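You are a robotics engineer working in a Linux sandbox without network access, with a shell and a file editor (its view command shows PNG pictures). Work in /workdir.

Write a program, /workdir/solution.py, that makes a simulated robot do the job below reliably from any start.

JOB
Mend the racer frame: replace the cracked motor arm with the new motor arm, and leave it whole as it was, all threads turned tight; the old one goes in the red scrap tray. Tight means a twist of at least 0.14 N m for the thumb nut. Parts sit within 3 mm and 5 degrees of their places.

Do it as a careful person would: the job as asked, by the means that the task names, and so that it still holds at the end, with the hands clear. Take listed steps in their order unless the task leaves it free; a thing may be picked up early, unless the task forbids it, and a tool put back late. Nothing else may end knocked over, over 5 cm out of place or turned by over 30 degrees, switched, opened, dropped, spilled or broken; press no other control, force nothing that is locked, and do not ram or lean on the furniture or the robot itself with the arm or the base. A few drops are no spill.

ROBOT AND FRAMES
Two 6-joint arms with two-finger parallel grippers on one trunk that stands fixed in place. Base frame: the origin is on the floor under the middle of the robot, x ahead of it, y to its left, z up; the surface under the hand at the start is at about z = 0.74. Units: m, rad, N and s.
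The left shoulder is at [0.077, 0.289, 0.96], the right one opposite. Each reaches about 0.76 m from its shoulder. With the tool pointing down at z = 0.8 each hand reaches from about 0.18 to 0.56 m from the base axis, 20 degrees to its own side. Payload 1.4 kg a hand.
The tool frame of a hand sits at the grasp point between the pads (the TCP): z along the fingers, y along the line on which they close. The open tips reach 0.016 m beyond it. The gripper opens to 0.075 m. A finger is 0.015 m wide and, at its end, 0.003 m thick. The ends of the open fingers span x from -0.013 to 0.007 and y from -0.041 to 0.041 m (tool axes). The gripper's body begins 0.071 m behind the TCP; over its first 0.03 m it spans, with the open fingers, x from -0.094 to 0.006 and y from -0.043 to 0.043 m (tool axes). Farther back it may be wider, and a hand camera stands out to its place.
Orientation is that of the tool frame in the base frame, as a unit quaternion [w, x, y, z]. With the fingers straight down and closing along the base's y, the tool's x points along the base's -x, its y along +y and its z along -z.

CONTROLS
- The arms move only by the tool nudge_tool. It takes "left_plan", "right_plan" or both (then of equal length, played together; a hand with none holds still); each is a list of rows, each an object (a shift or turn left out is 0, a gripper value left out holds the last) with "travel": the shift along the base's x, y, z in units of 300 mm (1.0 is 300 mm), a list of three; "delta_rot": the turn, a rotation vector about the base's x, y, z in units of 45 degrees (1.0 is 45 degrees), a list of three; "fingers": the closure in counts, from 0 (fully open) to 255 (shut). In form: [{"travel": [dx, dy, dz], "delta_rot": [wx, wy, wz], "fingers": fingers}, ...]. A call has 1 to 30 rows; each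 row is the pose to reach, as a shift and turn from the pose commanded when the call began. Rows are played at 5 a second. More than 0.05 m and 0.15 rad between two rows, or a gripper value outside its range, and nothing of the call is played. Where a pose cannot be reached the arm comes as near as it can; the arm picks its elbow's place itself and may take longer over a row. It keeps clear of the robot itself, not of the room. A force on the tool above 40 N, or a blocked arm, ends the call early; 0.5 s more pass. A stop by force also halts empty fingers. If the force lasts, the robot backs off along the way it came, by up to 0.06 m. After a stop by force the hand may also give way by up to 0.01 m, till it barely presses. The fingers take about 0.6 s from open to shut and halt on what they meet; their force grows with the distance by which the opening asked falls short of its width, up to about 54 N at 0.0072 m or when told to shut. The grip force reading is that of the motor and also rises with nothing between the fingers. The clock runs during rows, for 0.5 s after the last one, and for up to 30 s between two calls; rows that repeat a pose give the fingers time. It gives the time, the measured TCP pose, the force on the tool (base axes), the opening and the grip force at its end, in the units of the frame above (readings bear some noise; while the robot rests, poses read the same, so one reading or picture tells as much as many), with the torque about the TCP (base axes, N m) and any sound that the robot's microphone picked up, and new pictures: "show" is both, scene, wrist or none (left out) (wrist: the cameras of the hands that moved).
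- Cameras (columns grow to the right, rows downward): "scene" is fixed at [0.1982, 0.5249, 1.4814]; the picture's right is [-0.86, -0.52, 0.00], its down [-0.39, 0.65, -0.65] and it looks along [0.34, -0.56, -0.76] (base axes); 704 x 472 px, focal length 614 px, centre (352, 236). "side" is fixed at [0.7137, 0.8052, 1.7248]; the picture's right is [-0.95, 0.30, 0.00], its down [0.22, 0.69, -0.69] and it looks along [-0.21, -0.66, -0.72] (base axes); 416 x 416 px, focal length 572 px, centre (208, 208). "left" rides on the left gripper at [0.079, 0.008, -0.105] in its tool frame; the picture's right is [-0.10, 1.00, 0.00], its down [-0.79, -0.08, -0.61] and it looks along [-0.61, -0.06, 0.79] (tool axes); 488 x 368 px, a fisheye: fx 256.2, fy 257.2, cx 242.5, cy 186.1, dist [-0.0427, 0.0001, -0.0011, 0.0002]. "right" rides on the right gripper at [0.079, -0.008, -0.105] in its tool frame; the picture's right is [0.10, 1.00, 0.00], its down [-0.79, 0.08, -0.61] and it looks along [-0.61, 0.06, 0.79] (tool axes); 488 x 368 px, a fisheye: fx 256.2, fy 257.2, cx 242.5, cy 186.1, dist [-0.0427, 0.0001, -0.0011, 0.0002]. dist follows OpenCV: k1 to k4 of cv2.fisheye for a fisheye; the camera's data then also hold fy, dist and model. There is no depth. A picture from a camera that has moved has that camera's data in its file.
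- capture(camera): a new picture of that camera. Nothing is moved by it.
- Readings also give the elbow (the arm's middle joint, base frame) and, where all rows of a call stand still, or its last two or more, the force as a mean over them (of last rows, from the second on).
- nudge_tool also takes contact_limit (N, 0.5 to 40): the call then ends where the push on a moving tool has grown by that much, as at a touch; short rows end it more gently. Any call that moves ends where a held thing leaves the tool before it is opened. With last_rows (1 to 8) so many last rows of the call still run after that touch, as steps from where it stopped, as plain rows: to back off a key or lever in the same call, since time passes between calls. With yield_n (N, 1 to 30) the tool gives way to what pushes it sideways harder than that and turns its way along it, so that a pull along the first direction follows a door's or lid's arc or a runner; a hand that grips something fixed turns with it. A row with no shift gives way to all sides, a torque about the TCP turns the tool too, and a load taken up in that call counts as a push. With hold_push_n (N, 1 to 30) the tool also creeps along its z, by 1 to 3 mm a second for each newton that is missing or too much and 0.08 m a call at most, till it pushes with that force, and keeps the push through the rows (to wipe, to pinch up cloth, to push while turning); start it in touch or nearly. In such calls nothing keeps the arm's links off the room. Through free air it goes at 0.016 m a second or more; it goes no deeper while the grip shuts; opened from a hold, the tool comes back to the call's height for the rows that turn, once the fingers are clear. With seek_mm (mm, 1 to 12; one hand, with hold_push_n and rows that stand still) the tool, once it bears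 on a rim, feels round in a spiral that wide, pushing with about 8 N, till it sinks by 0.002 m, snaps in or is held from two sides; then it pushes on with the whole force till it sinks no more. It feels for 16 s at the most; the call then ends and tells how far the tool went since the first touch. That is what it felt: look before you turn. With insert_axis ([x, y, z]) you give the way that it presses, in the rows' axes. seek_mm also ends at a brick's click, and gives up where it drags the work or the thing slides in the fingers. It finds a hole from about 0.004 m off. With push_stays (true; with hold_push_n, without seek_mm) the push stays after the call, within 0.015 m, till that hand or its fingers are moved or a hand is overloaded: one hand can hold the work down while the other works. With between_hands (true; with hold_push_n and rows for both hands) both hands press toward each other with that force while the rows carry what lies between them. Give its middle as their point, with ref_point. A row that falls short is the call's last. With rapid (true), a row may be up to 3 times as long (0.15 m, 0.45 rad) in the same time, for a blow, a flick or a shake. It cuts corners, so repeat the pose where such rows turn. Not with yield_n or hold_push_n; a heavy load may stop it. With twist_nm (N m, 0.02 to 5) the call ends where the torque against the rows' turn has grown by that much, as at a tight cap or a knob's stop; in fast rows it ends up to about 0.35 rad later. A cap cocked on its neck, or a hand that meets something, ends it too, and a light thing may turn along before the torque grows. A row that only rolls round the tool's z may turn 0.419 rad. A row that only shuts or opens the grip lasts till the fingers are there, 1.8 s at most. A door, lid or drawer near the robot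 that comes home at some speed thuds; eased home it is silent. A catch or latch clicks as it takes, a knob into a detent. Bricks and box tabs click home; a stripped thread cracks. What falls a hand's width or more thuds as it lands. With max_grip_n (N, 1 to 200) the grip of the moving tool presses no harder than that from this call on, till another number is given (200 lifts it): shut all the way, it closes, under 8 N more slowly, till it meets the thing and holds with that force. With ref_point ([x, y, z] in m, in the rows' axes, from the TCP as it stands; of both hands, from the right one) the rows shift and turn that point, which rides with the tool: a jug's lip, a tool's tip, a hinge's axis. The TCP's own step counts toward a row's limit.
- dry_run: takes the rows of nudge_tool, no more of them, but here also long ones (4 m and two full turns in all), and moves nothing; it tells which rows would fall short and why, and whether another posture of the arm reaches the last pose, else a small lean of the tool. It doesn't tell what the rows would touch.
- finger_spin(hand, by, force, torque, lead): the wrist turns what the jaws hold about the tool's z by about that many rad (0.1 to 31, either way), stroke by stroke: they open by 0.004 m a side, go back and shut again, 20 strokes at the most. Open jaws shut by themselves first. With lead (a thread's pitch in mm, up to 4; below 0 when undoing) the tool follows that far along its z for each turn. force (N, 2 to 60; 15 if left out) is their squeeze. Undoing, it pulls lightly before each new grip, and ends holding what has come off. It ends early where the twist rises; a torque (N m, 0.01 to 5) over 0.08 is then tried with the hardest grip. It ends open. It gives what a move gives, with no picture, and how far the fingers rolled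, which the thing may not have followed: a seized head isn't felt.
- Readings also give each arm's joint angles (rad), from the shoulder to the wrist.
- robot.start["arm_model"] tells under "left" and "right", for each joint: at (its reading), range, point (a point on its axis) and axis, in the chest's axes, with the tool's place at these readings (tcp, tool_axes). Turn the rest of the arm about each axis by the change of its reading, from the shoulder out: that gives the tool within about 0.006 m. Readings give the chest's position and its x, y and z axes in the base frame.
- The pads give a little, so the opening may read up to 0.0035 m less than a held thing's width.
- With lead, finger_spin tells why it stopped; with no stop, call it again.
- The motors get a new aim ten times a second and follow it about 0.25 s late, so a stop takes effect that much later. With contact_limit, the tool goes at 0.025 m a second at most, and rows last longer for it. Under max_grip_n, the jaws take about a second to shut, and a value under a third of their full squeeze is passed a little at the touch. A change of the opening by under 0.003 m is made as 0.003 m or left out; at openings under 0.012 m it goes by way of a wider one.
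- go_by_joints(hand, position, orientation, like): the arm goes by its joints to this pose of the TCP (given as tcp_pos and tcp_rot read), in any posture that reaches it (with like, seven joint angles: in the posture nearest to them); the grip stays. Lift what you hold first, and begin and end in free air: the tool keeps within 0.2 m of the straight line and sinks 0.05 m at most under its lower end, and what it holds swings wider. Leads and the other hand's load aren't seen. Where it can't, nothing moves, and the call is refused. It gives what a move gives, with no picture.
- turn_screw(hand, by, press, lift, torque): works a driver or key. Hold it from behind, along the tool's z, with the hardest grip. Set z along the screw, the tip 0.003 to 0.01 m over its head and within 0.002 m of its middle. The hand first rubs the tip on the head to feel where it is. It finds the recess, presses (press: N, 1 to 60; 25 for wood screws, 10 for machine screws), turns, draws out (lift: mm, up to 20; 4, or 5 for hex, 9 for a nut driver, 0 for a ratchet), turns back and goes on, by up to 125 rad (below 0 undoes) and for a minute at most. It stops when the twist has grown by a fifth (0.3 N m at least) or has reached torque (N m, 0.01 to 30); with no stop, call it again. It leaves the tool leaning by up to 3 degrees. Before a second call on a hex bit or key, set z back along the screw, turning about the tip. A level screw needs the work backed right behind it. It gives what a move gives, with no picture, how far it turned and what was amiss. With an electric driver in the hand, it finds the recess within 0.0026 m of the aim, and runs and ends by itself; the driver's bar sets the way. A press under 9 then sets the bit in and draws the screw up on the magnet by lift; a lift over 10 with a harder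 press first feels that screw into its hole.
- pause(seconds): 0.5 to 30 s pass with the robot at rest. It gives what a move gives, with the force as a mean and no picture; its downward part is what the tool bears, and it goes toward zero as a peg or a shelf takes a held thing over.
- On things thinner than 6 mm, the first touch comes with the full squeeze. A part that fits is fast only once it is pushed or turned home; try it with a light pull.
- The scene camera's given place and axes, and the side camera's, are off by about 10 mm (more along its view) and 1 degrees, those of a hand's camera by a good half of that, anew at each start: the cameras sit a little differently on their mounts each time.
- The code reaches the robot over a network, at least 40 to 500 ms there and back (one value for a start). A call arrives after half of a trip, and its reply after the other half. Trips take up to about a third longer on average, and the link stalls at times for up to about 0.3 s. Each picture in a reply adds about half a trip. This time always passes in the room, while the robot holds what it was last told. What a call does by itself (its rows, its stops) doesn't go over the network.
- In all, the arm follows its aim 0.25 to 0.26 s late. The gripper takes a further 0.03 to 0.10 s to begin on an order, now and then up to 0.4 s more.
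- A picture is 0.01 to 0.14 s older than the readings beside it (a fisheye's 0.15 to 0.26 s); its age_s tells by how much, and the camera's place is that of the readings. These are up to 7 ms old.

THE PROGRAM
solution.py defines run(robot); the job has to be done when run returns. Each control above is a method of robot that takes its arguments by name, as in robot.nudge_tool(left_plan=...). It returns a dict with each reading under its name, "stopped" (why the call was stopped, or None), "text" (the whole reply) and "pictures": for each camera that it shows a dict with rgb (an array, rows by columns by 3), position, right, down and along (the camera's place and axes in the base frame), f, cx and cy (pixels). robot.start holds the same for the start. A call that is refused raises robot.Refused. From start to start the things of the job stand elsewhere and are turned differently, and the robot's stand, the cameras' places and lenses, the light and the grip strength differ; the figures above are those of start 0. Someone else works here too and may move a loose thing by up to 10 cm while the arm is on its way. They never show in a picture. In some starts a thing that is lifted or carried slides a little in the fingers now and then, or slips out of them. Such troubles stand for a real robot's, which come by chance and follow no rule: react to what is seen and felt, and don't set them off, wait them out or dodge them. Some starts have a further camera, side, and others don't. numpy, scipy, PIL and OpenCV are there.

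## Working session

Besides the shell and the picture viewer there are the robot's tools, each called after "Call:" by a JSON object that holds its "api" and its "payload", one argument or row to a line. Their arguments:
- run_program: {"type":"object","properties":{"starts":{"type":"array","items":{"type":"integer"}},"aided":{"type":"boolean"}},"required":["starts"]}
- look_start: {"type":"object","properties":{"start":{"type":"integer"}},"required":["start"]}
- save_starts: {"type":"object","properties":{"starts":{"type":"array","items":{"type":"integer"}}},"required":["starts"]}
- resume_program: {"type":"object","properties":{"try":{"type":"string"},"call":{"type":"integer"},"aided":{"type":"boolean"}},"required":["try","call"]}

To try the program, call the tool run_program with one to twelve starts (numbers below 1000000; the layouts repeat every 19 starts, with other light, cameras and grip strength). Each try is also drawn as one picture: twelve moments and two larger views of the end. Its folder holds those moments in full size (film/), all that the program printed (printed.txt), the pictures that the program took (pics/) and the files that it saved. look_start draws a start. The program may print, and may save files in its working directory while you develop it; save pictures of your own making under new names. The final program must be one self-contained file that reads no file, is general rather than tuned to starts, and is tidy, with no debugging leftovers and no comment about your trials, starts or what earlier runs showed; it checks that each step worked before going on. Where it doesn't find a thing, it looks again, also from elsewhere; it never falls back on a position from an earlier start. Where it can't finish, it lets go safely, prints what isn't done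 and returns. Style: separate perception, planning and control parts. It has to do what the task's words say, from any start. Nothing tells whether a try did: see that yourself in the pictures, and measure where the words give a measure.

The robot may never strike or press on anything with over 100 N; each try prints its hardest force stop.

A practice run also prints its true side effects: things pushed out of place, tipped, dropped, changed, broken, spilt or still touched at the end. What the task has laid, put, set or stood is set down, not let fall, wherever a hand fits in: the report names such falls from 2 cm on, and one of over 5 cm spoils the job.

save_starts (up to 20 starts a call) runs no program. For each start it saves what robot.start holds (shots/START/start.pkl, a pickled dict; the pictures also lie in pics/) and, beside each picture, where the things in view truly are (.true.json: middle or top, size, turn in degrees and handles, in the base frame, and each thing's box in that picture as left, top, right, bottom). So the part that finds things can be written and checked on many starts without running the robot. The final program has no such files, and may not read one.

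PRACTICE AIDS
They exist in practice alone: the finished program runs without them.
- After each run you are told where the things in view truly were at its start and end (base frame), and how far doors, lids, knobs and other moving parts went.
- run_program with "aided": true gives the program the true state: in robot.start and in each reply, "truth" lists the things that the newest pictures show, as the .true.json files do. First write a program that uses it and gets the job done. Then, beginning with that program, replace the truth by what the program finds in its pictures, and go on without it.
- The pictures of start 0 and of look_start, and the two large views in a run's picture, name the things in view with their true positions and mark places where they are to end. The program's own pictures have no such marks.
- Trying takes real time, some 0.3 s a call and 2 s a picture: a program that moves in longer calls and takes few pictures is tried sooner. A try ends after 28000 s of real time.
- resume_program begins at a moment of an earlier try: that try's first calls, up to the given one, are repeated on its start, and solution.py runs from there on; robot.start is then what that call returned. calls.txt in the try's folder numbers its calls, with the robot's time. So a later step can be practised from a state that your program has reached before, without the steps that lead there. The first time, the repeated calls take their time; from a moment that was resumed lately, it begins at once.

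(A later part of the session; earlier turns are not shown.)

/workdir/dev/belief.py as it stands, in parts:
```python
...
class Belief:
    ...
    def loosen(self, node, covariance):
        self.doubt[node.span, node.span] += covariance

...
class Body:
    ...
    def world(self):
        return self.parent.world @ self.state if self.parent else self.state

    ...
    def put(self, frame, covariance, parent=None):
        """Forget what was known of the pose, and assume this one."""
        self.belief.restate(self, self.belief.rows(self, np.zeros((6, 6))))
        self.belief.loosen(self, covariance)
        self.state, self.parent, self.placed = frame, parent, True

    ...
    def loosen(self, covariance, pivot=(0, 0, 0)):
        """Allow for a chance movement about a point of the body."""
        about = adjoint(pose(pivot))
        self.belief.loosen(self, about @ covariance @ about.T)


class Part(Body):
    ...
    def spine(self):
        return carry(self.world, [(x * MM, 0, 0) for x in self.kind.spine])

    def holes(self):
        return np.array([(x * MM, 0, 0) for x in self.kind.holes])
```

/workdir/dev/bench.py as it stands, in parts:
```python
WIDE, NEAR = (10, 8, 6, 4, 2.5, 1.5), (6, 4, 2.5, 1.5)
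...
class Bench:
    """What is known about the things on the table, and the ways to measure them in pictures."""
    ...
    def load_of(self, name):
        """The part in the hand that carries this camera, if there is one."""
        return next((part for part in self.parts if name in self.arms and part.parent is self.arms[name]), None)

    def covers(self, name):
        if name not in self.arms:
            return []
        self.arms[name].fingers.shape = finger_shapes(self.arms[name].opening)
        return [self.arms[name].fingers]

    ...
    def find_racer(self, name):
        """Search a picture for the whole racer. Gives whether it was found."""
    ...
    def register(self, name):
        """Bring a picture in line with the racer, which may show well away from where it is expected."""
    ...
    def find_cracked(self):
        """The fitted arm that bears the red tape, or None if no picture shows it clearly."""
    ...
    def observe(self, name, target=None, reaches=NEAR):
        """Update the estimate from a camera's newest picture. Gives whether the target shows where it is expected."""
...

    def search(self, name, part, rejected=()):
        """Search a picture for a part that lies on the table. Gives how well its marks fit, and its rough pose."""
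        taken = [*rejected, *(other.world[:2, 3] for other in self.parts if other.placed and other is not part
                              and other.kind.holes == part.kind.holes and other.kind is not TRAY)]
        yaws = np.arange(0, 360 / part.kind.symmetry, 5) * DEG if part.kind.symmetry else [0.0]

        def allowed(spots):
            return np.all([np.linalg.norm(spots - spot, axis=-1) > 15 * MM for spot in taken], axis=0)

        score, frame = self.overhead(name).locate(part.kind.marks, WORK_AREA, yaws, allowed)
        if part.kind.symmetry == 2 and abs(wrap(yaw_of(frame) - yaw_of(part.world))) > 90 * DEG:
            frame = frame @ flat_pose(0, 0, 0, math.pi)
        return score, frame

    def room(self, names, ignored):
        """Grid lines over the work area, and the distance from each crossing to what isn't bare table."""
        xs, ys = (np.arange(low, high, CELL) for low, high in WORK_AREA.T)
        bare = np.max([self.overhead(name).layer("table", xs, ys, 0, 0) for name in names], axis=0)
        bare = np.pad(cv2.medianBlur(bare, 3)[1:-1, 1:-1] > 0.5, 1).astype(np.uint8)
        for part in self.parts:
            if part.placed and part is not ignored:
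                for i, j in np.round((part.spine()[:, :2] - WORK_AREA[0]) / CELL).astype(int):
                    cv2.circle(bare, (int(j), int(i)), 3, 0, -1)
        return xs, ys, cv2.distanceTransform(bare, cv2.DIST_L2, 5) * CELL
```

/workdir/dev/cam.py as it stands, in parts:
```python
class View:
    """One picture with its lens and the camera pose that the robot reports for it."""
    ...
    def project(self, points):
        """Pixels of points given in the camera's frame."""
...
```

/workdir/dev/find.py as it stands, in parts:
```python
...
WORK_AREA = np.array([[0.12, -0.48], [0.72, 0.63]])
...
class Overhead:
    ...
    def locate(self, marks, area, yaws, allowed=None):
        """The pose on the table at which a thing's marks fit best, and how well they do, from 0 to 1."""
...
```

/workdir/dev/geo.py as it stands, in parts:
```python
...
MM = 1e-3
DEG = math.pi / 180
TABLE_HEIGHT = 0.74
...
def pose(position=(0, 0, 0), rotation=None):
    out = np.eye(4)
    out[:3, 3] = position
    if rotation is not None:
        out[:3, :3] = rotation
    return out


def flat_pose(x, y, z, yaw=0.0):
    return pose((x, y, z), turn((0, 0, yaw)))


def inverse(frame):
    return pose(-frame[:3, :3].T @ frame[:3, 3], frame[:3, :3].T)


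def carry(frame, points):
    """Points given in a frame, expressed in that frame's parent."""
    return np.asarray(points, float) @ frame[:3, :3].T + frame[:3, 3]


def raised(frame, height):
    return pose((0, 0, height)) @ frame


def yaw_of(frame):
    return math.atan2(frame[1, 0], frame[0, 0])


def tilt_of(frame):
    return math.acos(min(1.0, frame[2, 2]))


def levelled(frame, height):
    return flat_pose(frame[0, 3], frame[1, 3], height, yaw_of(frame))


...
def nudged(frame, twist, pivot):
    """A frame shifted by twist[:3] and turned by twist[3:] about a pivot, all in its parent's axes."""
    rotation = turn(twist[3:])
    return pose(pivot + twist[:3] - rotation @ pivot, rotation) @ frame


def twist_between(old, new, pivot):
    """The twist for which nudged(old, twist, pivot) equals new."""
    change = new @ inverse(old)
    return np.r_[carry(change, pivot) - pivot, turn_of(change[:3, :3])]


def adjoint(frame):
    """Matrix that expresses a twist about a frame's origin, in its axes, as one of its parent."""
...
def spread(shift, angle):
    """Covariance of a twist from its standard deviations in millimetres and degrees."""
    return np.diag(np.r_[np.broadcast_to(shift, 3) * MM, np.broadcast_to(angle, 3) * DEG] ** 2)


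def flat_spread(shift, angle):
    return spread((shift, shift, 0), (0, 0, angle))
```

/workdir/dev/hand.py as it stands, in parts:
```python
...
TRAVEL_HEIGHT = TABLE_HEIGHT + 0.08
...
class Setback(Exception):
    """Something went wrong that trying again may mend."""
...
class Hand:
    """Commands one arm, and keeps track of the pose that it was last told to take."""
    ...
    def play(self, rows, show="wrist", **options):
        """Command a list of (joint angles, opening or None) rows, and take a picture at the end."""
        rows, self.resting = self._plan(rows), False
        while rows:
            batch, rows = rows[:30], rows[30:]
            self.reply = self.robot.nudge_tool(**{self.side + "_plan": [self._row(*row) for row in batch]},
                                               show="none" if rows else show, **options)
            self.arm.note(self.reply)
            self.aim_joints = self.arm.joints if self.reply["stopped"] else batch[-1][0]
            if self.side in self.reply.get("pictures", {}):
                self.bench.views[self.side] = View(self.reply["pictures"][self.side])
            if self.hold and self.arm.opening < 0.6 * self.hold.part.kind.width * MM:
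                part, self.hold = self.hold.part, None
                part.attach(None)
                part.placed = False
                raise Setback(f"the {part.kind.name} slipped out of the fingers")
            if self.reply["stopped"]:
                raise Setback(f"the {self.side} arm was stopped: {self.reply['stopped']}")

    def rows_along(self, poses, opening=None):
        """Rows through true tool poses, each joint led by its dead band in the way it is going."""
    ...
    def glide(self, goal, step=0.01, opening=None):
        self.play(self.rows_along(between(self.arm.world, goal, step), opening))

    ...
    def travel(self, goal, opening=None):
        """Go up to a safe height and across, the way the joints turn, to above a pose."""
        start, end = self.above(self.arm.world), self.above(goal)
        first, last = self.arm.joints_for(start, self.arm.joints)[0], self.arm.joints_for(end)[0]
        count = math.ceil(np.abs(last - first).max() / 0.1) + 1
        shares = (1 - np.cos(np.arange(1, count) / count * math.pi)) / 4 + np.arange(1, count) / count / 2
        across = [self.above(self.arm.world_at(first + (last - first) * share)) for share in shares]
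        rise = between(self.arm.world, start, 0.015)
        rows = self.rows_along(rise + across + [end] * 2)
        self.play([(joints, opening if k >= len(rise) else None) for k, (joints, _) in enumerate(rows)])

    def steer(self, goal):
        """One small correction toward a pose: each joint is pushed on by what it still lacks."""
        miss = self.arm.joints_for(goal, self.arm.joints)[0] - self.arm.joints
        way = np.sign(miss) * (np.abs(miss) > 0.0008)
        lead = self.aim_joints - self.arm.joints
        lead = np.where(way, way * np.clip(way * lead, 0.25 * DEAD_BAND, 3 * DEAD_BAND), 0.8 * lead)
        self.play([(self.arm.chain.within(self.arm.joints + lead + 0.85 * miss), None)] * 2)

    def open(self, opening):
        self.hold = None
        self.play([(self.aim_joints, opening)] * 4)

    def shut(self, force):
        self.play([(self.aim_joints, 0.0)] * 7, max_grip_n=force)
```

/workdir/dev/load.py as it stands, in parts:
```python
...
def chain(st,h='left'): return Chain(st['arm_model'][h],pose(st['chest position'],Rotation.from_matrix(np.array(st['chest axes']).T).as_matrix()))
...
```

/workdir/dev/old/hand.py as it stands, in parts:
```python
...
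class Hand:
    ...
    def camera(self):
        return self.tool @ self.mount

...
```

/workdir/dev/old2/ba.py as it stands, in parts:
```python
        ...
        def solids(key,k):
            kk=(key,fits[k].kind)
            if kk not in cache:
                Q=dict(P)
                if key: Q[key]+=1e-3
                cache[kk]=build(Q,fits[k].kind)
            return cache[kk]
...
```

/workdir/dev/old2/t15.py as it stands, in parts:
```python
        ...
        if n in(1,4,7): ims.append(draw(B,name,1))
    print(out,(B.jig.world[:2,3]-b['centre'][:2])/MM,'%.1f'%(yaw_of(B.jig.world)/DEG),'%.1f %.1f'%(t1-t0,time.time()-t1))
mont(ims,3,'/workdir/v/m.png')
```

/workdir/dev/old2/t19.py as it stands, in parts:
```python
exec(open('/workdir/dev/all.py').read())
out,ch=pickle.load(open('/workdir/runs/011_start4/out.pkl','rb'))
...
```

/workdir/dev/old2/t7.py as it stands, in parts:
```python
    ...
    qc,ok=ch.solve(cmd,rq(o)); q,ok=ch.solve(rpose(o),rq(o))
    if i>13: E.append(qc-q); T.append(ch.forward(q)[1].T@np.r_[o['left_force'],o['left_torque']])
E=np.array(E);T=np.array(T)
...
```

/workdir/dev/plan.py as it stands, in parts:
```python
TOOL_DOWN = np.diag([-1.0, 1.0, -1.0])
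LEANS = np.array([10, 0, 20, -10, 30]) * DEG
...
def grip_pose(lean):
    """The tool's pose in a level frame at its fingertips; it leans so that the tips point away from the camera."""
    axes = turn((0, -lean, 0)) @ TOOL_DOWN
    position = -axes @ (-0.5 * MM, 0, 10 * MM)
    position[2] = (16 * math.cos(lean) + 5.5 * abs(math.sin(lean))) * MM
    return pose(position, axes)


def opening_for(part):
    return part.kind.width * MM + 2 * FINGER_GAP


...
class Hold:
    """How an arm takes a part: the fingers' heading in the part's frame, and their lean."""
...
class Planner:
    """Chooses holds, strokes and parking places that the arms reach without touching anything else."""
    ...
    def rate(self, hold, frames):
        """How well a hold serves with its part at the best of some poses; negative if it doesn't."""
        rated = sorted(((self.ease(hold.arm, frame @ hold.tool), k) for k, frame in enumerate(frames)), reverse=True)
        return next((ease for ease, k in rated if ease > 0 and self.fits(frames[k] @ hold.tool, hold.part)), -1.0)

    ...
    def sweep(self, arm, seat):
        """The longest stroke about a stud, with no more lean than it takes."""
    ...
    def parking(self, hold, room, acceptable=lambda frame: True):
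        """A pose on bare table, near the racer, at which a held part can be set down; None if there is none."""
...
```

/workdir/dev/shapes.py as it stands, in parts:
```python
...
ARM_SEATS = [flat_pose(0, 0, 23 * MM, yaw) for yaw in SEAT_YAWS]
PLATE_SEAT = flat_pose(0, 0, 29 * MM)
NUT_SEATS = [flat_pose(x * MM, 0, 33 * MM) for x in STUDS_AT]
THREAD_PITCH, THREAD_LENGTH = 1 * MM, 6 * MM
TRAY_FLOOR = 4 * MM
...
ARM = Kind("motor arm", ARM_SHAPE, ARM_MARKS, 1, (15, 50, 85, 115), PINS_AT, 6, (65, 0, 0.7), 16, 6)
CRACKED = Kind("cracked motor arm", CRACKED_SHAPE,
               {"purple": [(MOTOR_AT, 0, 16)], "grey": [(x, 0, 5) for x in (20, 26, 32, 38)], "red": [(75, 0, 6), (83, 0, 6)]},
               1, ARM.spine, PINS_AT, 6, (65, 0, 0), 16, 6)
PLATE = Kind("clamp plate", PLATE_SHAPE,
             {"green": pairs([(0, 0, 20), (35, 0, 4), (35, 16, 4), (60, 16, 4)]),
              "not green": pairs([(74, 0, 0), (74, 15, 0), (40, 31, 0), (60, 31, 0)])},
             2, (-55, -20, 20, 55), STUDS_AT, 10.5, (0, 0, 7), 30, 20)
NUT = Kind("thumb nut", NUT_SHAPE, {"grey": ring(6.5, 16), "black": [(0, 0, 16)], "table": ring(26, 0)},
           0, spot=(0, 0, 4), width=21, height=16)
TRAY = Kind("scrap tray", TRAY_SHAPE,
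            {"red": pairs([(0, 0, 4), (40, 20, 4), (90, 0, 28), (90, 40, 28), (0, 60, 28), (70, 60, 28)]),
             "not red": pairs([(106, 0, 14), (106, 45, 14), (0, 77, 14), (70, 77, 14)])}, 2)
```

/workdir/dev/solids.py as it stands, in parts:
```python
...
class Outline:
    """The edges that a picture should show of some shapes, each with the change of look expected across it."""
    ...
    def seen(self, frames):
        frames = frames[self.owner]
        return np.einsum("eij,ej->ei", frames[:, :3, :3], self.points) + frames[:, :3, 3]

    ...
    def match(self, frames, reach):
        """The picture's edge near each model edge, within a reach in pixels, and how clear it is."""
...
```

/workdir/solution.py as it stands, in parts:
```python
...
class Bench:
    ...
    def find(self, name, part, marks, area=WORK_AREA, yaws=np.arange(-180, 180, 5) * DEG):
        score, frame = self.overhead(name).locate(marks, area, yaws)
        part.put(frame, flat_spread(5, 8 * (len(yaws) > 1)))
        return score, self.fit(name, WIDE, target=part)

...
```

```bash
cd /workdir/dev; sed -i 's/rise + across + \[end\] \* 2)/rise + across + [end])/' hand.py
cat > skills.py <<'EOF'
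GRIP_FORCE = 40
REST_PLACES = {"left": (0.26, 0.37), "right": (0.26, -0.37)}
LOOKOUTS = [(0.40, 0.12), (0.36, 0.36), (0.26, 0.2), (0.40, -0.15), (0.28, -0.3)]
LOOKOUT_HEIGHT = TABLE_HEIGHT + 0.16


def offsets(frame, goal, points):
    """How far some points of a frame lie from their goals: sideways at the worst, and upward on average."""
    gaps = carry(frame, points) - carry(goal, points)
    return np.linalg.norm(gaps[:, :2], axis=1).max(), gaps[:, 2].mean()


class Handler:
    """Finds parts, picks them up, and sets them down or fits them, under the eye of the hand's camera."""

    def __init__(self, robot):
        self.robot, self.bench = robot, Bench(robot.start)
        self.planner = Planner(self.bench)
        self.hands = {side: Hand(robot, self.bench, side) for side in self.bench.arms}

    def refresh(self):
        for name in self.bench.fixed_cameras:
            self.bench.views[name] = View(self.robot.capture(camera=name)["pictures"][name])

    def rest(self, hand):
        if not hand.resting:
            hand.travel(pose((*REST_PLACES[hand.side], LOOKOUT_HEIGHT)) @ grip_pose(LEANS[0]))
            hand.resting = True

    def engage(self, side):
        """The hand of this side, with the other one out of its way."""
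        for hand in self.hands.values():
            if hand.side != side:
                self.rest(hand)
        return self.hands[side]

    def holder(self):
        return next((hand for hand in self.hands.values() if hand.hold), None)

    def look_at(self, spot, height, target=None):
        """Bring a hand's camera over a spot. Gives the hand, and whether the target shows where it is expected."""
        hand = self.holder() or self.engage("left" if spot[1] > -0.03 else "right")
        x, y = spot[:2] - hand.arm.chain.points[0, :2]
        hand.travel(flat_pose(spot[0], spot[1], height, math.atan2(y, x)) @ grip_pose(20 * DEG))
        return hand, self.bench.observe(hand.side, target, WIDE)

    def seek(self, part, hand=None):
        """Find a part on the table: in the pictures at hand first, then from one lookout after another."""
        bench, rejected = self.bench, []
        lookouts = sorted(LOOKOUTS, key=lambda spot: np.linalg.norm(spot - part.world[:2, 3]))
        for lookout in [None, *lookouts]:
            part.placed = False
            if lookout:
                hand, _ = self.look_at(lookout, LOOKOUT_HEIGHT)
            self.refresh()
            names = bench.fixed_cameras + ([hand.side] if hand else [])
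            score, frame = max((bench.search(name, part, rejected) for name in names), key=lambda found: found[0])
            if score < 0.25:
                continue
            hand, _ = self.look_at(carry(frame, np.array(part.kind.spot) * MM), TRAVEL_HEIGHT)
            if bench.pinpoint(hand.side, part, frame):
                return
            rejected.append(frame[:2, 3])
        raise Setback(f"the {part.kind.name} is nowhere to be seen")

    def check(self, hand, part, reaches=NEAR):
        """Measure a part in the hand's newest picture; if it has gone from its place, find it and start over."""
        if self.bench.observe(hand.side, part, reaches):
            return
        if part.parent is None:
            self.seek(part, hand)
        else:
            self.bench.register(hand.side)
        raise Setback(f"the {part.kind.name} was not where it was expected")

    def align(self, hand, target, goal, gaps, sideways, vertical, tries=12):
        """Correct the tool toward goal() until gaps() are within tolerance. Gives whether they came to be."""
        for _ in range(tries):
            across, up = gaps()
            if across < sideways and abs(up) < vertical:
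                return True
            hand.steer(goal())
            self.check(hand, target)
        return False

    def close_in(self, hand, part, tool):
        """Bring the open fingers down around a part, to the tool pose that tool() gives."""
        def gaps(height):
            return offsets(hand.arm.world, raised(tool(), height), [(x, 0, 0.016) for x in (-0.02, 0.02)])

        clear = (part.kind.height - part.kind.spot[2] + 10) * MM
        hand.travel(tool(), opening_for(part))
        self.check(hand, part, WIDE)
        hand.glide(raised(tool(), clear))
        self.check(hand, part)
        self.align(hand, part, lambda: raised(tool(), clear), partial(gaps, clear), 2.5 * MM, 6 * MM)
        hand.glide(tool(), 0.005)
        self.check(hand, part)
        self.align(hand, part, tool, partial(gaps, 0), 1.3 * MM, 1.3 * MM, 8)
        across, up = gaps(0)
        if across > 3 * MM or abs(up) > 2.5 * MM:
            raise Setback(f"the fingers did not get around the {part.kind.name}")

    def take_hold(self, hand, hold):
        """Note that the shut fingers hold a part: centred between them and square to their pads."""
        part = hold.part
        if abs(hand.arm.opening - part.kind.width * MM) > 3 * MM:
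            hand.open(opening_for(part))
            raise Setback(f"the fingers did not shut on the {part.kind.name}")
        level = inverse(grip_pose(hold.lean)) 
        slip = twist_between(np.eye(4), grip_pose(hold.lean) @ inverse(hand.arm.world) @ part.world @ hold.frame, np.zeros(3))
        slip *= (1, 0, 1, 0, 1, 0)
        about = adjoint(hold.frame)
        part.put(level @ nudged(np.eye(4), slip, np.zeros(3)) @ inverse(hold.frame),
                 about @ spread((1, 0.3, 1), (0.7, 1.5, 0.5)) @ about.T, hand.arm)
        hand.hold = hold

    def lift(self, hand):
        """Draw the held part straight up, clear of any pins, and measure how it sits in the fingers."""
        hand.glide(raised(hand.arm.world, (hand.hold.part.kind.depth + 12) * MM), 0.003)
        self.bench.body.loosen(flat_spread(0.5, 0.5))
        self.bench.observe(hand.side)

    def pick(self, hold):
        hand, part = self.engage(hold.arm.side), hold.part
        self.close_in(hand, part, lambda: part.world @ hold.tool)
        hand.shut(GRIP_FORCE)
        self.take_hold(hand, hold)
        self.lift(hand)
        return hand

    def fetch(self, part, goals=(), leans=LEANS, sides=("left", "right")):
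        """Get a part into a hand so that it can be put at one of the goals, if need be by way of a better place."""
        if self.holder():
            return self.holder()
        if not part.placed:
            self.seek(part)
        arms = [self.bench.arms[side] for side in sides]
        hold = self.planner.hold(part, arms, part.world, goals, leans)
        if hold:
            return self.pick(hold)
        hold = self.planner.hold(part, self.bench.arms.values(), part.world)
        if not hold:
            raise Setback(f"the {part.kind.name} cannot be reached")
        self.park(self.pick(hold), lambda frame: self.planner.hold(part, arms, frame, goals, leans))
        return self.fetch(part, goals, leans, sides)

    def let_go(self, hand, frame, parent=None):
        """Open the fingers and rise. The part is then expected at a pose in the room, or in its parent."""
        part = hand.hold.part
        hand.open(opening_for(part))
        part.put(frame, flat_spread(3, 3) if parent is None else flat_spread(0.7, 0.7), parent)
        hand.glide(raised(hand.arm.world, (part.kind.height + 12) * MM), 0.006)
        self.check(hand, part, WIDE)

    def set_down(self, hand, place, target=None):
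        """Set the held part down on a level surface, at the pose that place() gives."""
        part = hand.hold.part

        def tool(height):
            return raised(place(), height) @ inverse(part.state)

        for move in (lambda: hand.travel(tool(0)), lambda: hand.glide(tool(0.012)), lambda: hand.glide(tool(0), 0.004)):
            move()
            self.check(hand, target, WIDE)
        for _ in range(5):
            if part.spine()[:, 2].mean() - place()[2, 3] < 1 * MM:
                break
            hand.steer(tool(-1 * MM))
            self.check(hand, target)
        self.let_go(hand, levelled(part.world, place()[2, 3]))

    def park(self, hand, acceptable=lambda frame: True):
        """Set the held part down on a bare spot of the table."""
        self.refresh()
        room = self.bench.room([hand.side, *self.bench.fixed_cameras], hand.hold.part)
        frame = self.planner.parking(hand.hold, room, acceptable)
        if frame is None:
            raise Setback(f"there is no room to set the {hand.hold.part.kind.name} down")
        self.set_down(hand, lambda: frame)

    def insert(self, hand, seat):
        """Lower the held part over its pins or studs, to the pose that seat() gives. Gives whether it went home."""
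        part, body = hand.hold.part, self.bench.body
        poised = (part.kind.depth + 2.5) * MM

        def tool(height):
            return raised(seat(), height) @ inverse(part.state)

        def gaps(height):
            return offsets(part.world, raised(seat(), height), part.holes())

        hand.travel(tool(0))
        self.check(hand, body, WIDE)
        for _ in range(6):
            hand.glide(tool(poised + 8 * MM), 0.008)
            self.check(hand, body)
            hand.glide(tool(poised), 0.003)
            self.check(hand, body)
            self.align(hand, body, partial(tool, poised), partial(gaps, poised), 0.65 * MM, 2.2 * MM)
            stalls, lowest = 0, math.inf
            while stalls < 4:
                across, up = gaps(0)
                if up < 0.7 * MM and across < (1.5 if part.kind.depth else 0.7) * MM:
                    return True
                stalls, lowest = 0 if up < lowest - 0.7 * MM else stalls + 1, min(up, lowest)
                hand.steer(tool(max(up - 3 * MM, -1 * MM)))
                self.check(hand, body)
        return False


EOF
cat > job.py <<'EOF'
RUNNING_GRIP, TIGHTENING_GRIP, HARDEST_GRIP = 22, 45, 200
TIGHT_TWIST, LEAST_TWIST = 0.26, 0.2


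class NutDriver:
    """Works one thumb nut with the left hand's fingers, stroke by stroke about its stud."""

    def __init__(self, handler, nut, seat):
        self.handler, self.bench, self.nut, self.seat = handler, handler.bench, nut, seat
        self.hand = handler.hands["left"]
        self.sweep = handler.planner.sweep(self.hand.arm, self.bench.body.world @ seat)
        self.rise = (self.sweep.high - self.sweep.low) / (2 * math.pi) * THREAD_PITCH

    @property
    def height(self):
        """How far the nut stands above its seat."""
        return self.nut.state[2, 3] - self.seat[2, 3]

    def tool(self, heading, rise=0.0):
        return flat_pose(*carry(self.nut.world, np.array(NUT.spot) * MM + (0, 0, rise)), heading) @ grip_pose(self.sweep.lean)

    def arc(self, start, end, opening, rise=0.0):
        headings = np.linspace(start, end, math.ceil(abs(end - start) / 0.135) + 1)[1:]
        return self.hand.rows_along([self.tool(heading, rise) for heading in headings], opening)

    def stroke(self, start, end, force):
        """Shut the fingers and turn the nut from one heading to another."""
        self.hand.play([(self.hand.aim_joints, 0.0)] * 5 + self.arc(start, end, 0.0, -0.5 * MM), "none", max_grip_n=force)
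        if abs(self.hand.arm.opening - NUT.width * MM) > 3 * MM:
            raise Setback("the fingers did not shut on the thumb nut")
        height = np.clip(self.height + math.copysign(self.rise, end - start), 0, THREAD_LENGTH)
        self.nut.state = raised(self.nut.state, height - self.height)
        self.nut.loosen(spread((0.05, 0.05, 0.3), 0))

    def swing_back(self, start, end):
        """Open the fingers and turn them back for the next stroke."""
        opening = NUT.width * MM + 12 * MM
        self.hand.play([(self.hand.aim_joints, opening)] * 2 + self.arc(start, end, opening))
        self.bench.body.loosen(flat_spread(0.5, 0.5))
        self.handler.check(self.hand, self.nut)
        self.handler.align(self.hand, self.nut, partial(self.tool, end),
                           lambda: offsets(self.hand.arm.world, self.tool(end), [(0, 0, 0.016)]), 2 * MM, 2.2 * MM, 4)

    def comes_off(self, heading):
        """Pull lightly on the gripped nut. If it comes off its stud, the hand holds it from then on."""
        hand, before = self.hand, self.hand.arm.world
        hold = Hold(hand.arm, self.nut, heading - yaw_of(self.nut.world), self.sweep.lean)
        grasp = inverse(before) @ self.nut.world
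        hand.glide(raised(before, 9 * MM), 0.003)
        rise = hand.arm.world[2, 3] - before[2, 3]
        if rise < 3 * MM:
            hand.glide(before, 0.003)
            return False
        self.nut.put(grasp, spread(0, 0), hand.arm)
        self.handler.take_hold(hand, hold)
        return True

    def unscrew(self):
        low, high = self.sweep.low, self.sweep.high
        self.handler.engage("left")
        self.handler.close_in(self.hand, self.nut, partial(self.tool, low))
        for count in range(math.ceil(2 * THREAD_LENGTH / self.rise)):
            self.stroke(low, high, HARDEST_GRIP if self.height < THREAD_PITCH else GRIP_FORCE)
            if self.height > THREAD_LENGTH - THREAD_PITCH and self.comes_off(high):
                self.handler.lift(self.hand)
                return
            self.swing_back(high, low)
        raise Setback("the thumb nut does not come off")

    def start_on_thread(self):
        """Set the nut on its stud and turn it until a light pull no longer lifts it."""
        hand = self.handler.fetch(self.nut, leans=[self.sweep.lean], sides=["left"])
        for _ in range(5):
            spin = flat_pose(0, 0, THREAD_LENGTH, self.sweep.high - hand.hold.heading - yaw_of(self.bench.body.world))
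            if self.handler.insert(hand, lambda: self.bench.body.world @ self.seat @ spin):
                hand.hold = None
                self.nut.put(self.seat @ spin, spread(0.2, 0), self.bench.body)
                self.stroke(self.sweep.high, self.sweep.low, RUNNING_GRIP)
                if not self.comes_off(self.sweep.low):
                    self.swing_back(self.sweep.low, self.sweep.high)
                    return
        raise Setback("the thumb nut does not take to its thread")

    def run_down(self):
        for _ in range(math.ceil(1.5 * THREAD_LENGTH / self.rise)):
            if self.height < 0.3 * MM:
                return
            self.stroke(self.sweep.high, self.sweep.low, RUNNING_GRIP)
            self.swing_back(self.sweep.low, self.sweep.high)
        raise Setback("the thumb nut does not run down its thread")

    def tighten(self):
        """Turn in short steps until the wrist feels the nut tight, or the fingers slip at a twist that is enough."""
        hand, headings = self.hand, np.arange(self.sweep.high, self.sweep.low, -12 * DEG)
        for _ in range(math.ceil(2 * THREAD_PITCH / self.rise)):
            hand.shut(TIGHTENING_GRIP)
            peak = 0.0
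            for start, end in zip(headings, headings[1:]):
                rows = self.arc(start, end, 0.0)
                hand.play(rows + rows[-1:], "none")
                twist = hand.reply["left_torque"][2]
                if twist > TIGHT_TWIST or peak > max(LEAST_TWIST, twist + 0.03):
                    hand.open(opening_for(self.nut))
                    return
                peak = max(peak, twist)
            self.swing_back(headings[-1], headings[0])
        raise Setback("the thumb nut does not get tight")

    def screw_on(self):
        self.handler.engage("left")
        if self.nut.parent is self.bench.body:
            self.handler.close_in(self.hand, self.nut, partial(self.tool, self.sweep.high))
        else:
            self.start_on_thread()
        self.run_down()
        self.tighten()
        self.hand.glide(raised(self.hand.arm.world, 0.025), 0.006)
        self.handler.check(self.hand, self.nut)


class Repair:
    """The job's steps. Each may be begun again after a setback, and takes up where things stand."""

    def __init__(self, robot):
        self.handler = Handler(robot)
        self.bench, self.cracked, self.seat = self.handler.bench, None, None

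    def steps(self):
        nuts = list(zip(self.bench.nuts, NUT_SEATS))
        return [("finding the racer and its cracked arm", self.survey),
                *(("taking a thumb nut off", partial(self.remove_nut, *nut)) for nut in nuts),
                ("taking the clamp plate off", self.remove_plate),
                ("putting the cracked arm in the scrap tray", self.scrap_cracked),
                ("fitting the new arm", lambda: self.fit(self.bench.spare, [self.seat])),
                ("putting the clamp plate back", lambda: self.fit(self.bench.plate, [PLATE_SEAT])),
                *(("screwing a thumb nut on", partial(self.refit_nut, *nut)) for nut in nuts),
                ("clearing the hands", self.clear)]

    def survey(self):
        bench = self.bench
        if not any(bench.find_racer(name) for name in [*bench.fixed_cameras, *bench.arms]):
            raise Setback("the racer is not in view")
        for name in bench.views:
            bench.register(name)
        self.cracked = bench.find_cracked()
        if not self.cracked:
            raise Setback("the cracked arm is not in view")
        self.seat = ARM_SEATS[bench.fitted.index(self.cracked)]
        for part in (bench.spare, bench.tray):
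            score, frame = max((bench.search(name, part) for name in bench.fixed_cameras), key=lambda found: found[0])
            if score > 0.35:
                part.put(frame, flat_spread(5, 5))

    def remove_nut(self, nut, seat):
        if nut.parent is self.bench.body:
            NutDriver(self.handler, nut, seat).unscrew()
        self.handler.park(self.handler.fetch(nut))

    def remove_plate(self):
        self.handler.park(self.handler.fetch(self.bench.plate))

    def scrap_cracked(self):
        handler, tray = self.handler, self.bench.tray
        if not tray.placed:
            handler.seek(tray)
        places = [flat_pose(0, 0, TRAY_FLOOR, yaw * DEG) @ flat_pose(-70 * MM, 0, 0) for yaw in (0, 180, 15, -15, 195, 165)]
        hand = handler.fetch(self.cracked, [tray.world @ place for place in places], sides=("right", "left"))
        place = max(places, key=lambda place: min(0.1, handler.planner.rate(hand.hold, [tray.world @ place])))
        handler.set_down(hand, lambda: tray.world @ place, tray)

    def fit(self, part, seats):
        body = self.bench.body
        hand = self.handler.fetch(part, [body.world @ seat for seat in seats])
        seat = seats[0]
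        if not self.handler.insert(hand, lambda: body.world @ seat):
            self.handler.park(hand)
            raise Setback(f"the {part.kind.name} did not go home")
        self.handler.let_go(hand, seat, body)

    def refit_nut(self, nut, seat):
        NutDriver(self.handler, nut, seat).screw_on()

    def clear(self):
        for hand in self.handler.hands.values():
            self.handler.rest(hand)


def run(robot):
    repair = Repair(robot)
    for name, step in repair.steps():
        for _ in range(6):
            try:
                step()
                break
            except Setback as setback:
                print(f"Setback in {name}: {setback}.")
        else:
            print(f"Not done: {name}.")
            return


EOF
python3 - <<'EOF'
s=open('/workdir/dev/bench.py').read()
s=s.replace('''    def room(self, names''','''    def pinpoint(self, name, part, rough):
        """Measure a part that a close picture should show near a rough pose. Gives whether it is there."""
        _, frame = self.search(name, part, area=rough[:2, 3] + [[-0.035], [0.035]])
        part.put(frame, flat_spread(4, 5))
        part.placed = self.observe(name, part, WIDE)
        return part.placed

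    def room(self, names''').replace("def search(self, name, part, rejected=()):","def search(self, name, part, rejected=(), area=WORK_AREA):").replace("locate(part.kind.marks, WORK_AREA, yaws, allowed)","locate(part.kind.marks, area, yaws, allowed)")
open('/workdir/dev/bench.py','w').write(s)
EOF
cat > mk.sh <<'EOF'
#!/bin/bash
cd /workdir/dev; cat geo.py cam.py kin.py solids.py shapes.py belief.py find.py arm.py bench.py plan.py hand.py skills.py job.py "$@" > ../solution.py; python3 -m py_compile ../solution.py
EOF
cat > dv.py <<'EOF'
import pickle,glob,json,time,sys,os
np.set_printoptions(linewidth=220,suppress=True,precision=1)
U=np.array([MM,MM,MM,DEG,DEG,DEG])
def draw(B,name,sc=2,view=None):
    view=view or B.views[name]; bodies=B.things+B.covers(name)
    back=inverse(B.cameras[name].world); fr=np.array([back@b.world for b in bodies]); ol=Outline(view,[b.shape for b in bodies],fr)
    im=cv2.resize((255*(view.rgb[:,:,::-1]/255)**0.8).astype(np.uint8),None,fx=sc,fy=sc,interpolation=cv2.INTER_CUBIC)
    if len(ol.points):
        f,cl=ol.match(fr,1.5); g=ol.gaps(fr,f)[0]
        for p,gg,c in zip(view.project(ol.seen(fr)),g,cl):
            x,y=np.round((p+.5)*sc-.5).astype(int); im[max(y,0):y+1+(sc>1),max(x,0):x+1+(sc>1)]=(0,255,255) if abs(gg)<1 and c>.3 else (0,0,255)
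    return im
def names(B):
    n={B.jig:'jig',B.body:'body',B.plate:'plate',B.spare:'new',B.tray:'tray',B.table:'table'}
    n.update({p:'crk' if p.kind is CRACKED else 'a%d'%k for k,p in enumerate(B.fitted)}); n.update({p:'n%d'%k for k,p in enumerate(B.nuts)})
    return n
def sshow(B,seen):
    n=names(B); r=sum(seen[t] for t in B.racer if t in seen)
    return 'racer %d/%d '%tuple(r)+' '.join('%s %d/%d'%(n[b],*c) for b,c in seen.items() if c[1] and b in n and n[b] not in ('jig','a0','a1','a3'))
def fp(fr): return np.r_[fr[:3,3]/MM-(0,0,740),yaw_of(fr)/DEG,tilt_of(fr)/DEG]
def snap(rep):
    B=rep.bench; nodes=B.belief.nodes; ix=lambda n: None if n is None else nodes.index(n); H=rep.handler.hands
    return dict(doubt=B.belief.doubt.copy(),nodes=[{k:(ix(v) if k=='parent' else v.name if k=='kind' else v) for k,v in n.__dict__.items() if k in ('state','parent','placed','kind','joints','read','opening')} for n in nodes],
      hands={s:(h.aim_joints,h.resting,h.hold and (ix(h.hold.part),h.hold.heading,h.hold.lean)) for s,h in H.items()},cracked=ix(rep.cracked),seat=rep.seat)
def unsnap(rep,S):
    B=rep.bench; nodes=B.belief.nodes; B.belief.doubt=S['doubt'].copy(); K={k.name:k for k in (ARM,CRACKED,NUT,PLATE,TRAY)}
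    for n,d in zip(nodes,S['nodes']):
        for k,v in d.items(): setattr(n,k,(None if v is None else nodes[v]) if k=='parent' else K[v] if k=='kind' else v)
        if 'kind' in d: n.shape=n.kind.shape
    for s,(aim,r,hold) in S['hands'].items():
        h=rep.handler.hands[s]; h.aim_joints,h.resting=aim,r; h.hold=hold and Hold(h.arm,nodes[hold[0]],*hold[1:])
    rep.cracked=None if S['cracked'] is None else nodes[S['cracked']]; rep.seat=S['seat']
EOF
cat > dbg.py <<'EOF'
LOG=open('dbg.txt','w',buffering=1)
def dp(*a): print(*a,file=LOG)
class Rec:
    def __init__(s,r): s._r=r; s.start=r.start; s.Refused=r.Refused; s.n=0; s.last=r.start; s.pics={}
    def __getattr__(s,name):
        if name.startswith('_'): raise AttributeError(name)
        def f(**kw):
            o=getattr(s._r,name)(**kw); s.n+=1
            if 'clock' in o or 'truth' in o: s.last=o
            s.pics.update(o.get('pictures',{}))
            if o.get('stopped'): dp('   [%d] STOPPED'%s.n,o['stopped'])
            for l in o['text'].split('\n'):
                if l and not l.startswith(('left','right','chest','clock','taken')): dp('   [%d] >'%s.n,l[:300])
            return o
        return f
CENTRES={'motor arm':(69.5,0,17.5),'cracked motor arm':(69.5,0,17.5),'clamp plate':(0,0,10),'thumb nut':(0,0,8),'scrap tray':(0,0,14)}
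def terr(R,part):
    c=carry(part.world,np.array(CENTRES[part.kind.name])*MM); T=[t for t in R.last.get('truth',[]) if t['name']==part.kind.name]
    if not T: return ''
    t=min(T,key=lambda t:np.linalg.norm(t['centre']-c))
    return ' | %s true %s y%.0f t%.0f err %s'%(part.kind.name[:5],(np.array(t['centre'])*1000-(0,0,740)).round().astype(int),t['yaw'],t.get('tilt',0),(c-t['centre'])/MM)
def instrument(R,rep):
    B=rep.bench; os.makedirs('snaps',exist_ok=True)
    def wrap_(cls,name,post):
        old=getattr(cls,name)
        def f(self,*a,**k):
            r=old(self,*a,**k); post(self,r,*a,**k); return r
        setattr(cls,name,f)
    def pre(cls,*ns):
        for name in ns:
            def mk(old,name):
                def f(self,*a,**k):
                    dp('[%d] -- %s'%(R.n,name)); return old(self,*a,**k)
                return f
            setattr(cls,name,mk(getattr(cls,name),name))
    pre(Handler,'seek','close_in','take_hold','lift','let_go','set_down','park','insert','rest','look_at')
    pre(NutDriver,'start_on_thread','run_down','tighten')
    old_obs=Bench.observe
    def obs(self,name,target=None,reaches=NEAR):
        before=snap(rep); r=old_obs(self,name,target,reaches); load=self.load_of(name); A=self.arms[name]
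        s='[%d] %s tip %s w%.1f F%s %s'%(R.n,'ok ' if r else 'BAD',fp(A.world@pose((0,0,0.016),TOOL_DOWN))[:4],A.opening/MM,np.array(R.last.get(name+'_force',[0])),sshow(self,self.seen))
        if load: s+=' held %s'%fp(inverse(self.body.world)@raised(load.world,0.74))+terr(R,load)
        elif isinstance(target,Part): s+=(' h %.2f'%(target.state[2,3]/MM-33) if target.kind is NUT and target.parent else '')+terr(R,target)
        dp(s)
        P=dict(R.pics[name]); P['rgb']=cv2.imencode('.png',np.asarray(P['rgb']))[1]
        pickle.dump((before,snap(rep),name,None if target is None else self.belief.nodes.index(target),reaches,P,R.last.get('truth')),open('snaps/%04d.pkl'%R.n,'wb'))
        return r
    Bench.observe=obs
    wrap_(Bench,'search',lambda s,r,name,part,*a,**k: dp('    search',name,part.kind.name,'%.2f'%r[0],fp(r[1])))
    wrap_(Bench,'register',lambda s,r,name: dp('    register',name,r))
    wrap_(Planner,'hold',lambda s,r,*a,**k: dp('    hold',r and (r.arm.side,round(r.heading/DEG),round(r.lean/DEG))))
    wrap_(Planner,'sweep',lambda s,r,*a,**k: dp('    sweep',np.array([r.lean,r.low,r.high])/DEG))
    wrap_(Planner,'parking',lambda s,r,*a,**k: dp('    parking',None if r is None else fp(r)))
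    wrap_(NutDriver,'comes_off',lambda s,r,*a: dp('[%d] comes_off'%R.n,r,R.last['left_force'],[(t['centre'],t.get('tilt')) for t in R.last.get('truth',[]) if t['name']=='racer body']))
    old_play=Hand.play
    def play(self,rows,show='wrist',**k):
        old_play(self,rows,show,**k)
        if show=='none': dp('[%d]     T %s F %s w%.1f g%.0f'%(R.n,self.reply[self.side+'_torque'],self.reply[self.side+'_force'],self.arm.opening/MM,self.reply[self.side+'_gripper_force']))
    Hand.play=play
def run(robot):
    R=Rec(robot); first=0; S=None
    if robot.start['clock']>1:
        cands=[pickle.load(open(f,'rb')) for f in sorted(glob.glob('/workdir/runs/*/step*.pkl'),reverse=True)]
        S=[c for c in cands if c['clock']==robot.start['clock'] and c['pos']==robot.start['left_tcp_pos']][0]
        R.start=pickle.load(open(S['start'],'rb')); first=S['k']; R.n=S['n']
    else: pickle.dump(robot.start,open('start.pkl','wb'))
    R.pics.update(R.start['pictures'])
    rep=Repair(R); instrument(R,rep)
    if S: unsnap(rep,S['snap'])
    for k,(name,step) in list(enumerate(rep.steps()))[first:]:
        if k>=globals().get('STOP',99): return
        for attempt in range(globals().get('TRIES',6)):
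            if R.n and 'clock' in R.last: pickle.dump(dict(k=k,n=R.n,clock=R.last['clock'],pos=R.last['left_tcp_pos'],snap=snap(rep),start=S['start'] if S else os.path.abspath('start.pkl')),open('step%04d.pkl'%R.n,'wb'))
            dp('[%d] ==== STEP %d %s'%(R.n,k,name))
            try:
                step(); break
            except Setback as e:
                dp('[%d] SETBACK'%R.n,e); print('[%d] step %d:'%(R.n,k),e)
        else:
            print('NOT DONE',name); return
    print('done',R.n)
EOF
cat > all.py <<'EOF'
for _f in ('geo','cam','kin','solids','shapes','belief','find','arm','bench','plan','hand','skills','job','dv'): exec(compile(open(f'/workdir/dev/{_f}.py').read(),_f+'.py','exec'))
from mont import mont
def shot(n):
    st=pickle.load(open(f'/workdir/shots/{n}/start.pkl','rb'))
    th=[t for f in glob.glob(f'/workdir/shots/{n}/pics/*.true.json') for t in json.load(open(f))['things']]
    b=[t for t in th if t['name']=='racer body'][0]; a=[t for t in th if t['name']=='motor arm' and t['centre'][2]<0.77][0]; tr=[t for t in th if t['name']=='scrap tray'][0]
    return st,b,a,tr
class Fake:
    Refused=Exception
    def __init__(s,start): s.start=start
_reps={}
def state(run,n,after=True):
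    d=glob.glob(f'/workdir/runs/{run}*')[0]
    if d not in _reps:
        f=d+'/start.pkl'
        if not os.path.exists(f): f=pickle.load(open(sorted(glob.glob(d+'/step*.pkl'))[0],'rb'))['start']
        _reps[d]=Repair(Fake(pickle.load(open(f,'rb'))))
    rep=_reps[d]; b,a,name,t,reaches,P,truth=pickle.load(open(d+'/snaps/%04d.pkl'%n,'rb'))
    unsnap(rep,a if after else b); P['rgb']=cv2.imdecode(P['rgb'],1); B=rep.bench; B.views[name]=View(P)
    return rep,B,name,(None if t is None else B.belief.nodes[t]),reaches,truth
EOF
cat > sv.py <<'EOF'
exec(open('/workdir/dev/all.py').read())
ims=[]
for n in sys.argv[2:]:
    rep,B,name,*_=state(sys.argv[1],abs(int(n)),int(n)>0); im=draw(B,name,2 if len(sys.argv)<7 else 1); cv2.putText(im,n,(5,20),0,0.7,(255,255,255),2); ims.append(im)
c=2 if len(ims)<=4 else 3
while len(ims)%c and len(ims)>1: ims.append(ims[0]*0)
cv2.imwrite('/workdir/v/s.png',np.vstack([np.hstack(ims[i:i+c]) for i in range(0,len(ims),c)]))
EOF
cat > t22.py <<'EOF'
exec(open('/workdir/dev/all.py').read())
for n in range(19):
    st,b,a,tr=shot(n); t0=time.time(); rep=Repair(Fake(st)); rep.survey(); B=rep.bench; P=rep.handler.planner; t1=time.time()
    s='%d jig %s new %s/%s tray %s'%(n,fp(B.jig.world)[[0,1,3]].round(),fp(B.spare.world)[3].round() if B.spare.placed else None,a['yaw'],(fp(B.tray.world)[:2]-np.array(tr['centre'][:2])*1000).round() if B.tray.placed else None)
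    for seat in NUT_SEATS:
        w=P.sweep(B.arms['left'],B.body.world@seat); s+=' sw %s'%(np.array([w.lean,w.low,w.high])/DEG).round().astype(int)
    sh=lambda r: r and (r.arm.side[0],round(r.heading/DEG),round(r.lean/DEG))
    room=B.room(B.fixed_cameras,None)
    for nut in B.nuts:
        nut.placed=False; f=P.parking(Hold(B.arms['left'],nut,0,20*DEG),B.room(B.fixed_cameras,None)); nut.put(f,spread(0,0)); s+=' n%s'%fp(f)[:2].round().astype(int)
    h=P.hold(B.plate,B.arms.values(),B.plate.world); s+=' plate %s'%(sh(h),)
    f=P.parking(h,B.room(B.fixed_cameras,B.plate)); B.plate.put(f,spread(0,0)); s+=' %s'%fp(f)[[0,1,3]].round().astype(int)
    places = [flat_pose(0, 0, TRAY_FLOOR, yaw * DEG) @ flat_pose(-70 * MM, 0, 0) for yaw in (0, 180, 15, -15, 195, 165)]
    if B.tray.placed: s+=' crk %s'%(sh(P.hold(rep.cracked,[B.arms['right']],rep.cracked.world,[B.tray.world@p for p in places])),)
    rep.cracked.placed=False
    s+=' new %s'%(sh(P.hold(B.spare,B.arms.values(),B.spare.world,[B.body.world@rep.seat])),)
    print(s,'%.1f %.1f'%(t1-t0,time.time()-t1),flush=True)
    if n<6: cv2.imwrite(f'/workdir/v/room{n}.png',np.clip(room[2]*3000,0,255).astype(np.uint8)[::-1,::-1])
cv2.imwrite('/workdir/v/s.png',np.vstack([np.hstack([cv2.imread(f'/workdir/v/room{i*3+j}.png') for j in range(3)]) for i in range(2)]))
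EOF
python3 t22.py
```

```text
0 jig [537.  34.   0.] new -70.0/-74.0 tray [11. -4.] sw [ 10 -90  80] sw [ 30 -70  20] n[384 -24] n[384 144] plate ('l', 0, 20) [324 -96   0] crk ('r', 180, 10) new ('l', 0, -10) 3.1 2.1
1 jig [472. 156.   0.] new -25.0/-18.0 tray [-8.  1.] sw [ 10 -90  90] sw [ 10 -90  90] n[468 312] n[540 312] plate ('l', 0, 10) [348 312   0] crk ('r', 180, 20) new ('l', 0, 0) 3.0 1.0
2 jig [546. 136.   1.] new -130.0/-127.0 tray [17.  7.] sw [ 10 -90  90] sw [ 25 -85  50] n[516 288] n[444 288] plate ('l', 0, 10) [324 264   0] crk ('r', 180, 30) new ('l', 180, 10) 3.1 1.8
3 jig [479. 160.  -0.] new -105.0/-107.0 tray [-5.  4.] sw [ 10 -90  90] sw [ 10 -90  90] n[432 324] n[372 312] plate ('l', 0, 10) [300  36 -30] crk ('r', 180, 20) new ('l', 180, 10) 3.1 1.1
4 jig [541. 153.   1.] new 155.0/166.0 tray [11. -2.] sw [ 10 -90  90] sw [ 25 -80  50] n[528 312] n[384  84] plate ('l', 0, 10) [408 312   0] crk ('r', 180, 30) new ('l', 180, 10) 3.1 1.8
5 jig [535. 141.   0.] new -5.0/-8.0 tray [  2. -17.] sw [ 10 -90  90] sw [ 25 -85  55] n[528 300] n[384  84] plate ('l', 0, 10) [408 300   0] crk ('r', 180, 30) new ('l', 0, -10) 3.1 1.7
6 jig [472. 100.   0.] new 100.0/104.0 tray [-8. -6.] sw [ 10 -90  85] sw [ 10 -90  90] n[468 264] n[324  96] plate ('l', 0, 10) [348 264   0] crk ('r', 180, 10) new ('l', 180, 10) 3.0 1.1
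7 jig [535.  49.  -0.] new 50.0/44.0 tray [ 5. -7.] sw [ 10 -90  85] sw [ 30 -70  25] n[432 204] n[384  24] plate ('l', 0, 20) [324 -60   0] crk ('r', 180, 10) new ('l', 0, 0) 3.1 2.1
8 jig [539.  42.  -0.] new -150.0/-145.0 tray [  8. -10.] sw [ 10 -90  85] sw [ 30 -70  15] n[528 204] n[384 -24] plate ('l', 0, 20) [408 192   0] crk ('r', 180, 10) new ('l', 180, 30) 3.1 2.1
9 jig [488. 201.   1.] new -25.0/-22.0 tray [10. -4.] sw [ 10 -90  90] sw [ 10 -90  90] n[528 360] n[324 108] plate ('l', 0, 10) [504 432   0] crk ('r', 180, 30) new ('l', 0, -10) 3.0 1.1
10 jig [481.  45.   0.] new 75.0/63.0 tray [ -2. -10.] sw [ 10 -90  80] sw [ 15 -90  40] n[480 204] n[324 -24] plate ('l', 0, 10) [360 204   0] crk ('r', 180, 10) new ('l', 0, 10) 3.1 1.6
11 jig [527.  96.  -0.] new -140.0/-131.0 tray [-4. -9.] sw [ 10 -90  90] sw [ 30 -90  45] n[528 252] n[456 252] plate ('l', 0, 10) [528 312   0] crk ('r', 180, 20) new ('l', 180, 10) 3.0 1.8
12 jig [484.  83.  -0.] new 170.0/179.0 tray [ 7. -6.] sw [ 10 -90  85] sw [ 10 -90  90] n[480 240] n[408 240] plate ('l', 0, 10) [480 300   0] crk ('r', 180, 10) new ('l', 180, 10) 3.1 1.1
13 jig [536.  92.  -0.] new -65.0/-68.0 tray [ 2. 12.] sw [ 10 -90  90] sw [ 30 -80  35] n[528 252] n[384  48] plate ('l', 0, 10) [408 252   0] crk ('r', 180, 20) new ('l', 180, 10) 3.3 2.0
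14 jig [477. 202.  -0.] new 110.0/116.0 tray [-2. -4.] sw [ 10 -90  90] sw [ 10 -90  90] n[528 360] n[324 144] plate ('l', 0, 10) [324 360   0] crk ('r', 180, 30) new ('l', 180, 10) 2.9 1.1
15 jig [494. 132.   1.] new -50.0/-53.0 tray [19. -8.] sw [ 10 -90  90] sw [ 10 -90  90] n[468 288] n[336  60] plate ('l', 0, 10) [348 288   0] crk ('r', 180, 20) new ('l', 0, 0) 3.2 1.1
16 jig [479.  40.  -0.] new -115.0/-112.0 tray [ -5. -16.] sw [ 10 -90  80] sw [ 10 -90  85] n[444 192] n[324 -24] plate ('l', 0, 10) [324 192   0] crk ('r', 180, 10) new ('l', 180, 10) 3.1 1.3
17 jig [531. 100.   1.] new 150.0/148.0 tray [ 2. -6.] sw [ 10 -90  90] sw [ 25 -85  45] n[384  96] n[372   0] plate ('l', 0, 10) [528 312 -30] crk ('r', 180, 20) new ('l', 180, 10) 3.2 1.8
18 jig [479.  29.  -0.] new -130.0/-124.0 tray [ -2. -13.] sw [ 10 -90  80] sw [ 30 -90  45] n[480 192] n[324 -36] plate ('l', 0, 10) [360 192   0] crk ('r', 180, 10) new ('l', 180, 10) 3.1 1.8
```

View /workdir/v/s.png

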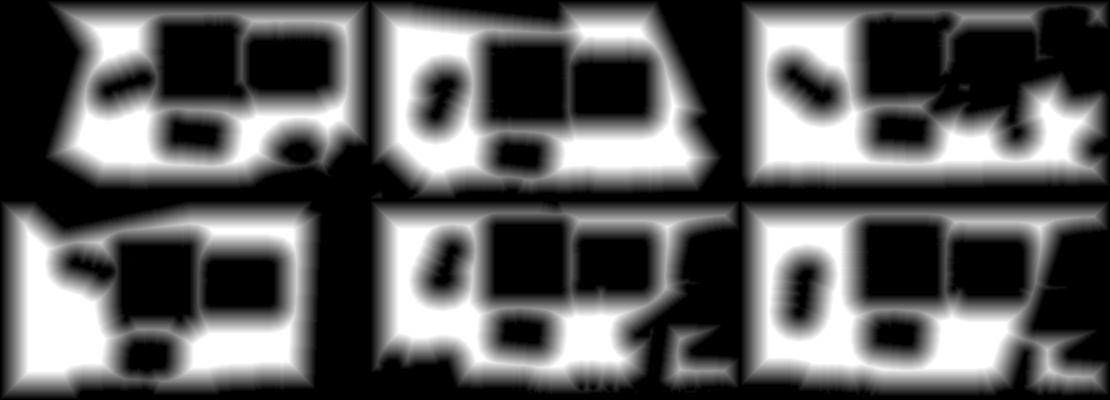

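```bash
cd /workdir/dev; echo "TRIES=3" > opt.py; ./mk.sh dv.py dbg.py opt.py
```

```text
(no output)
```

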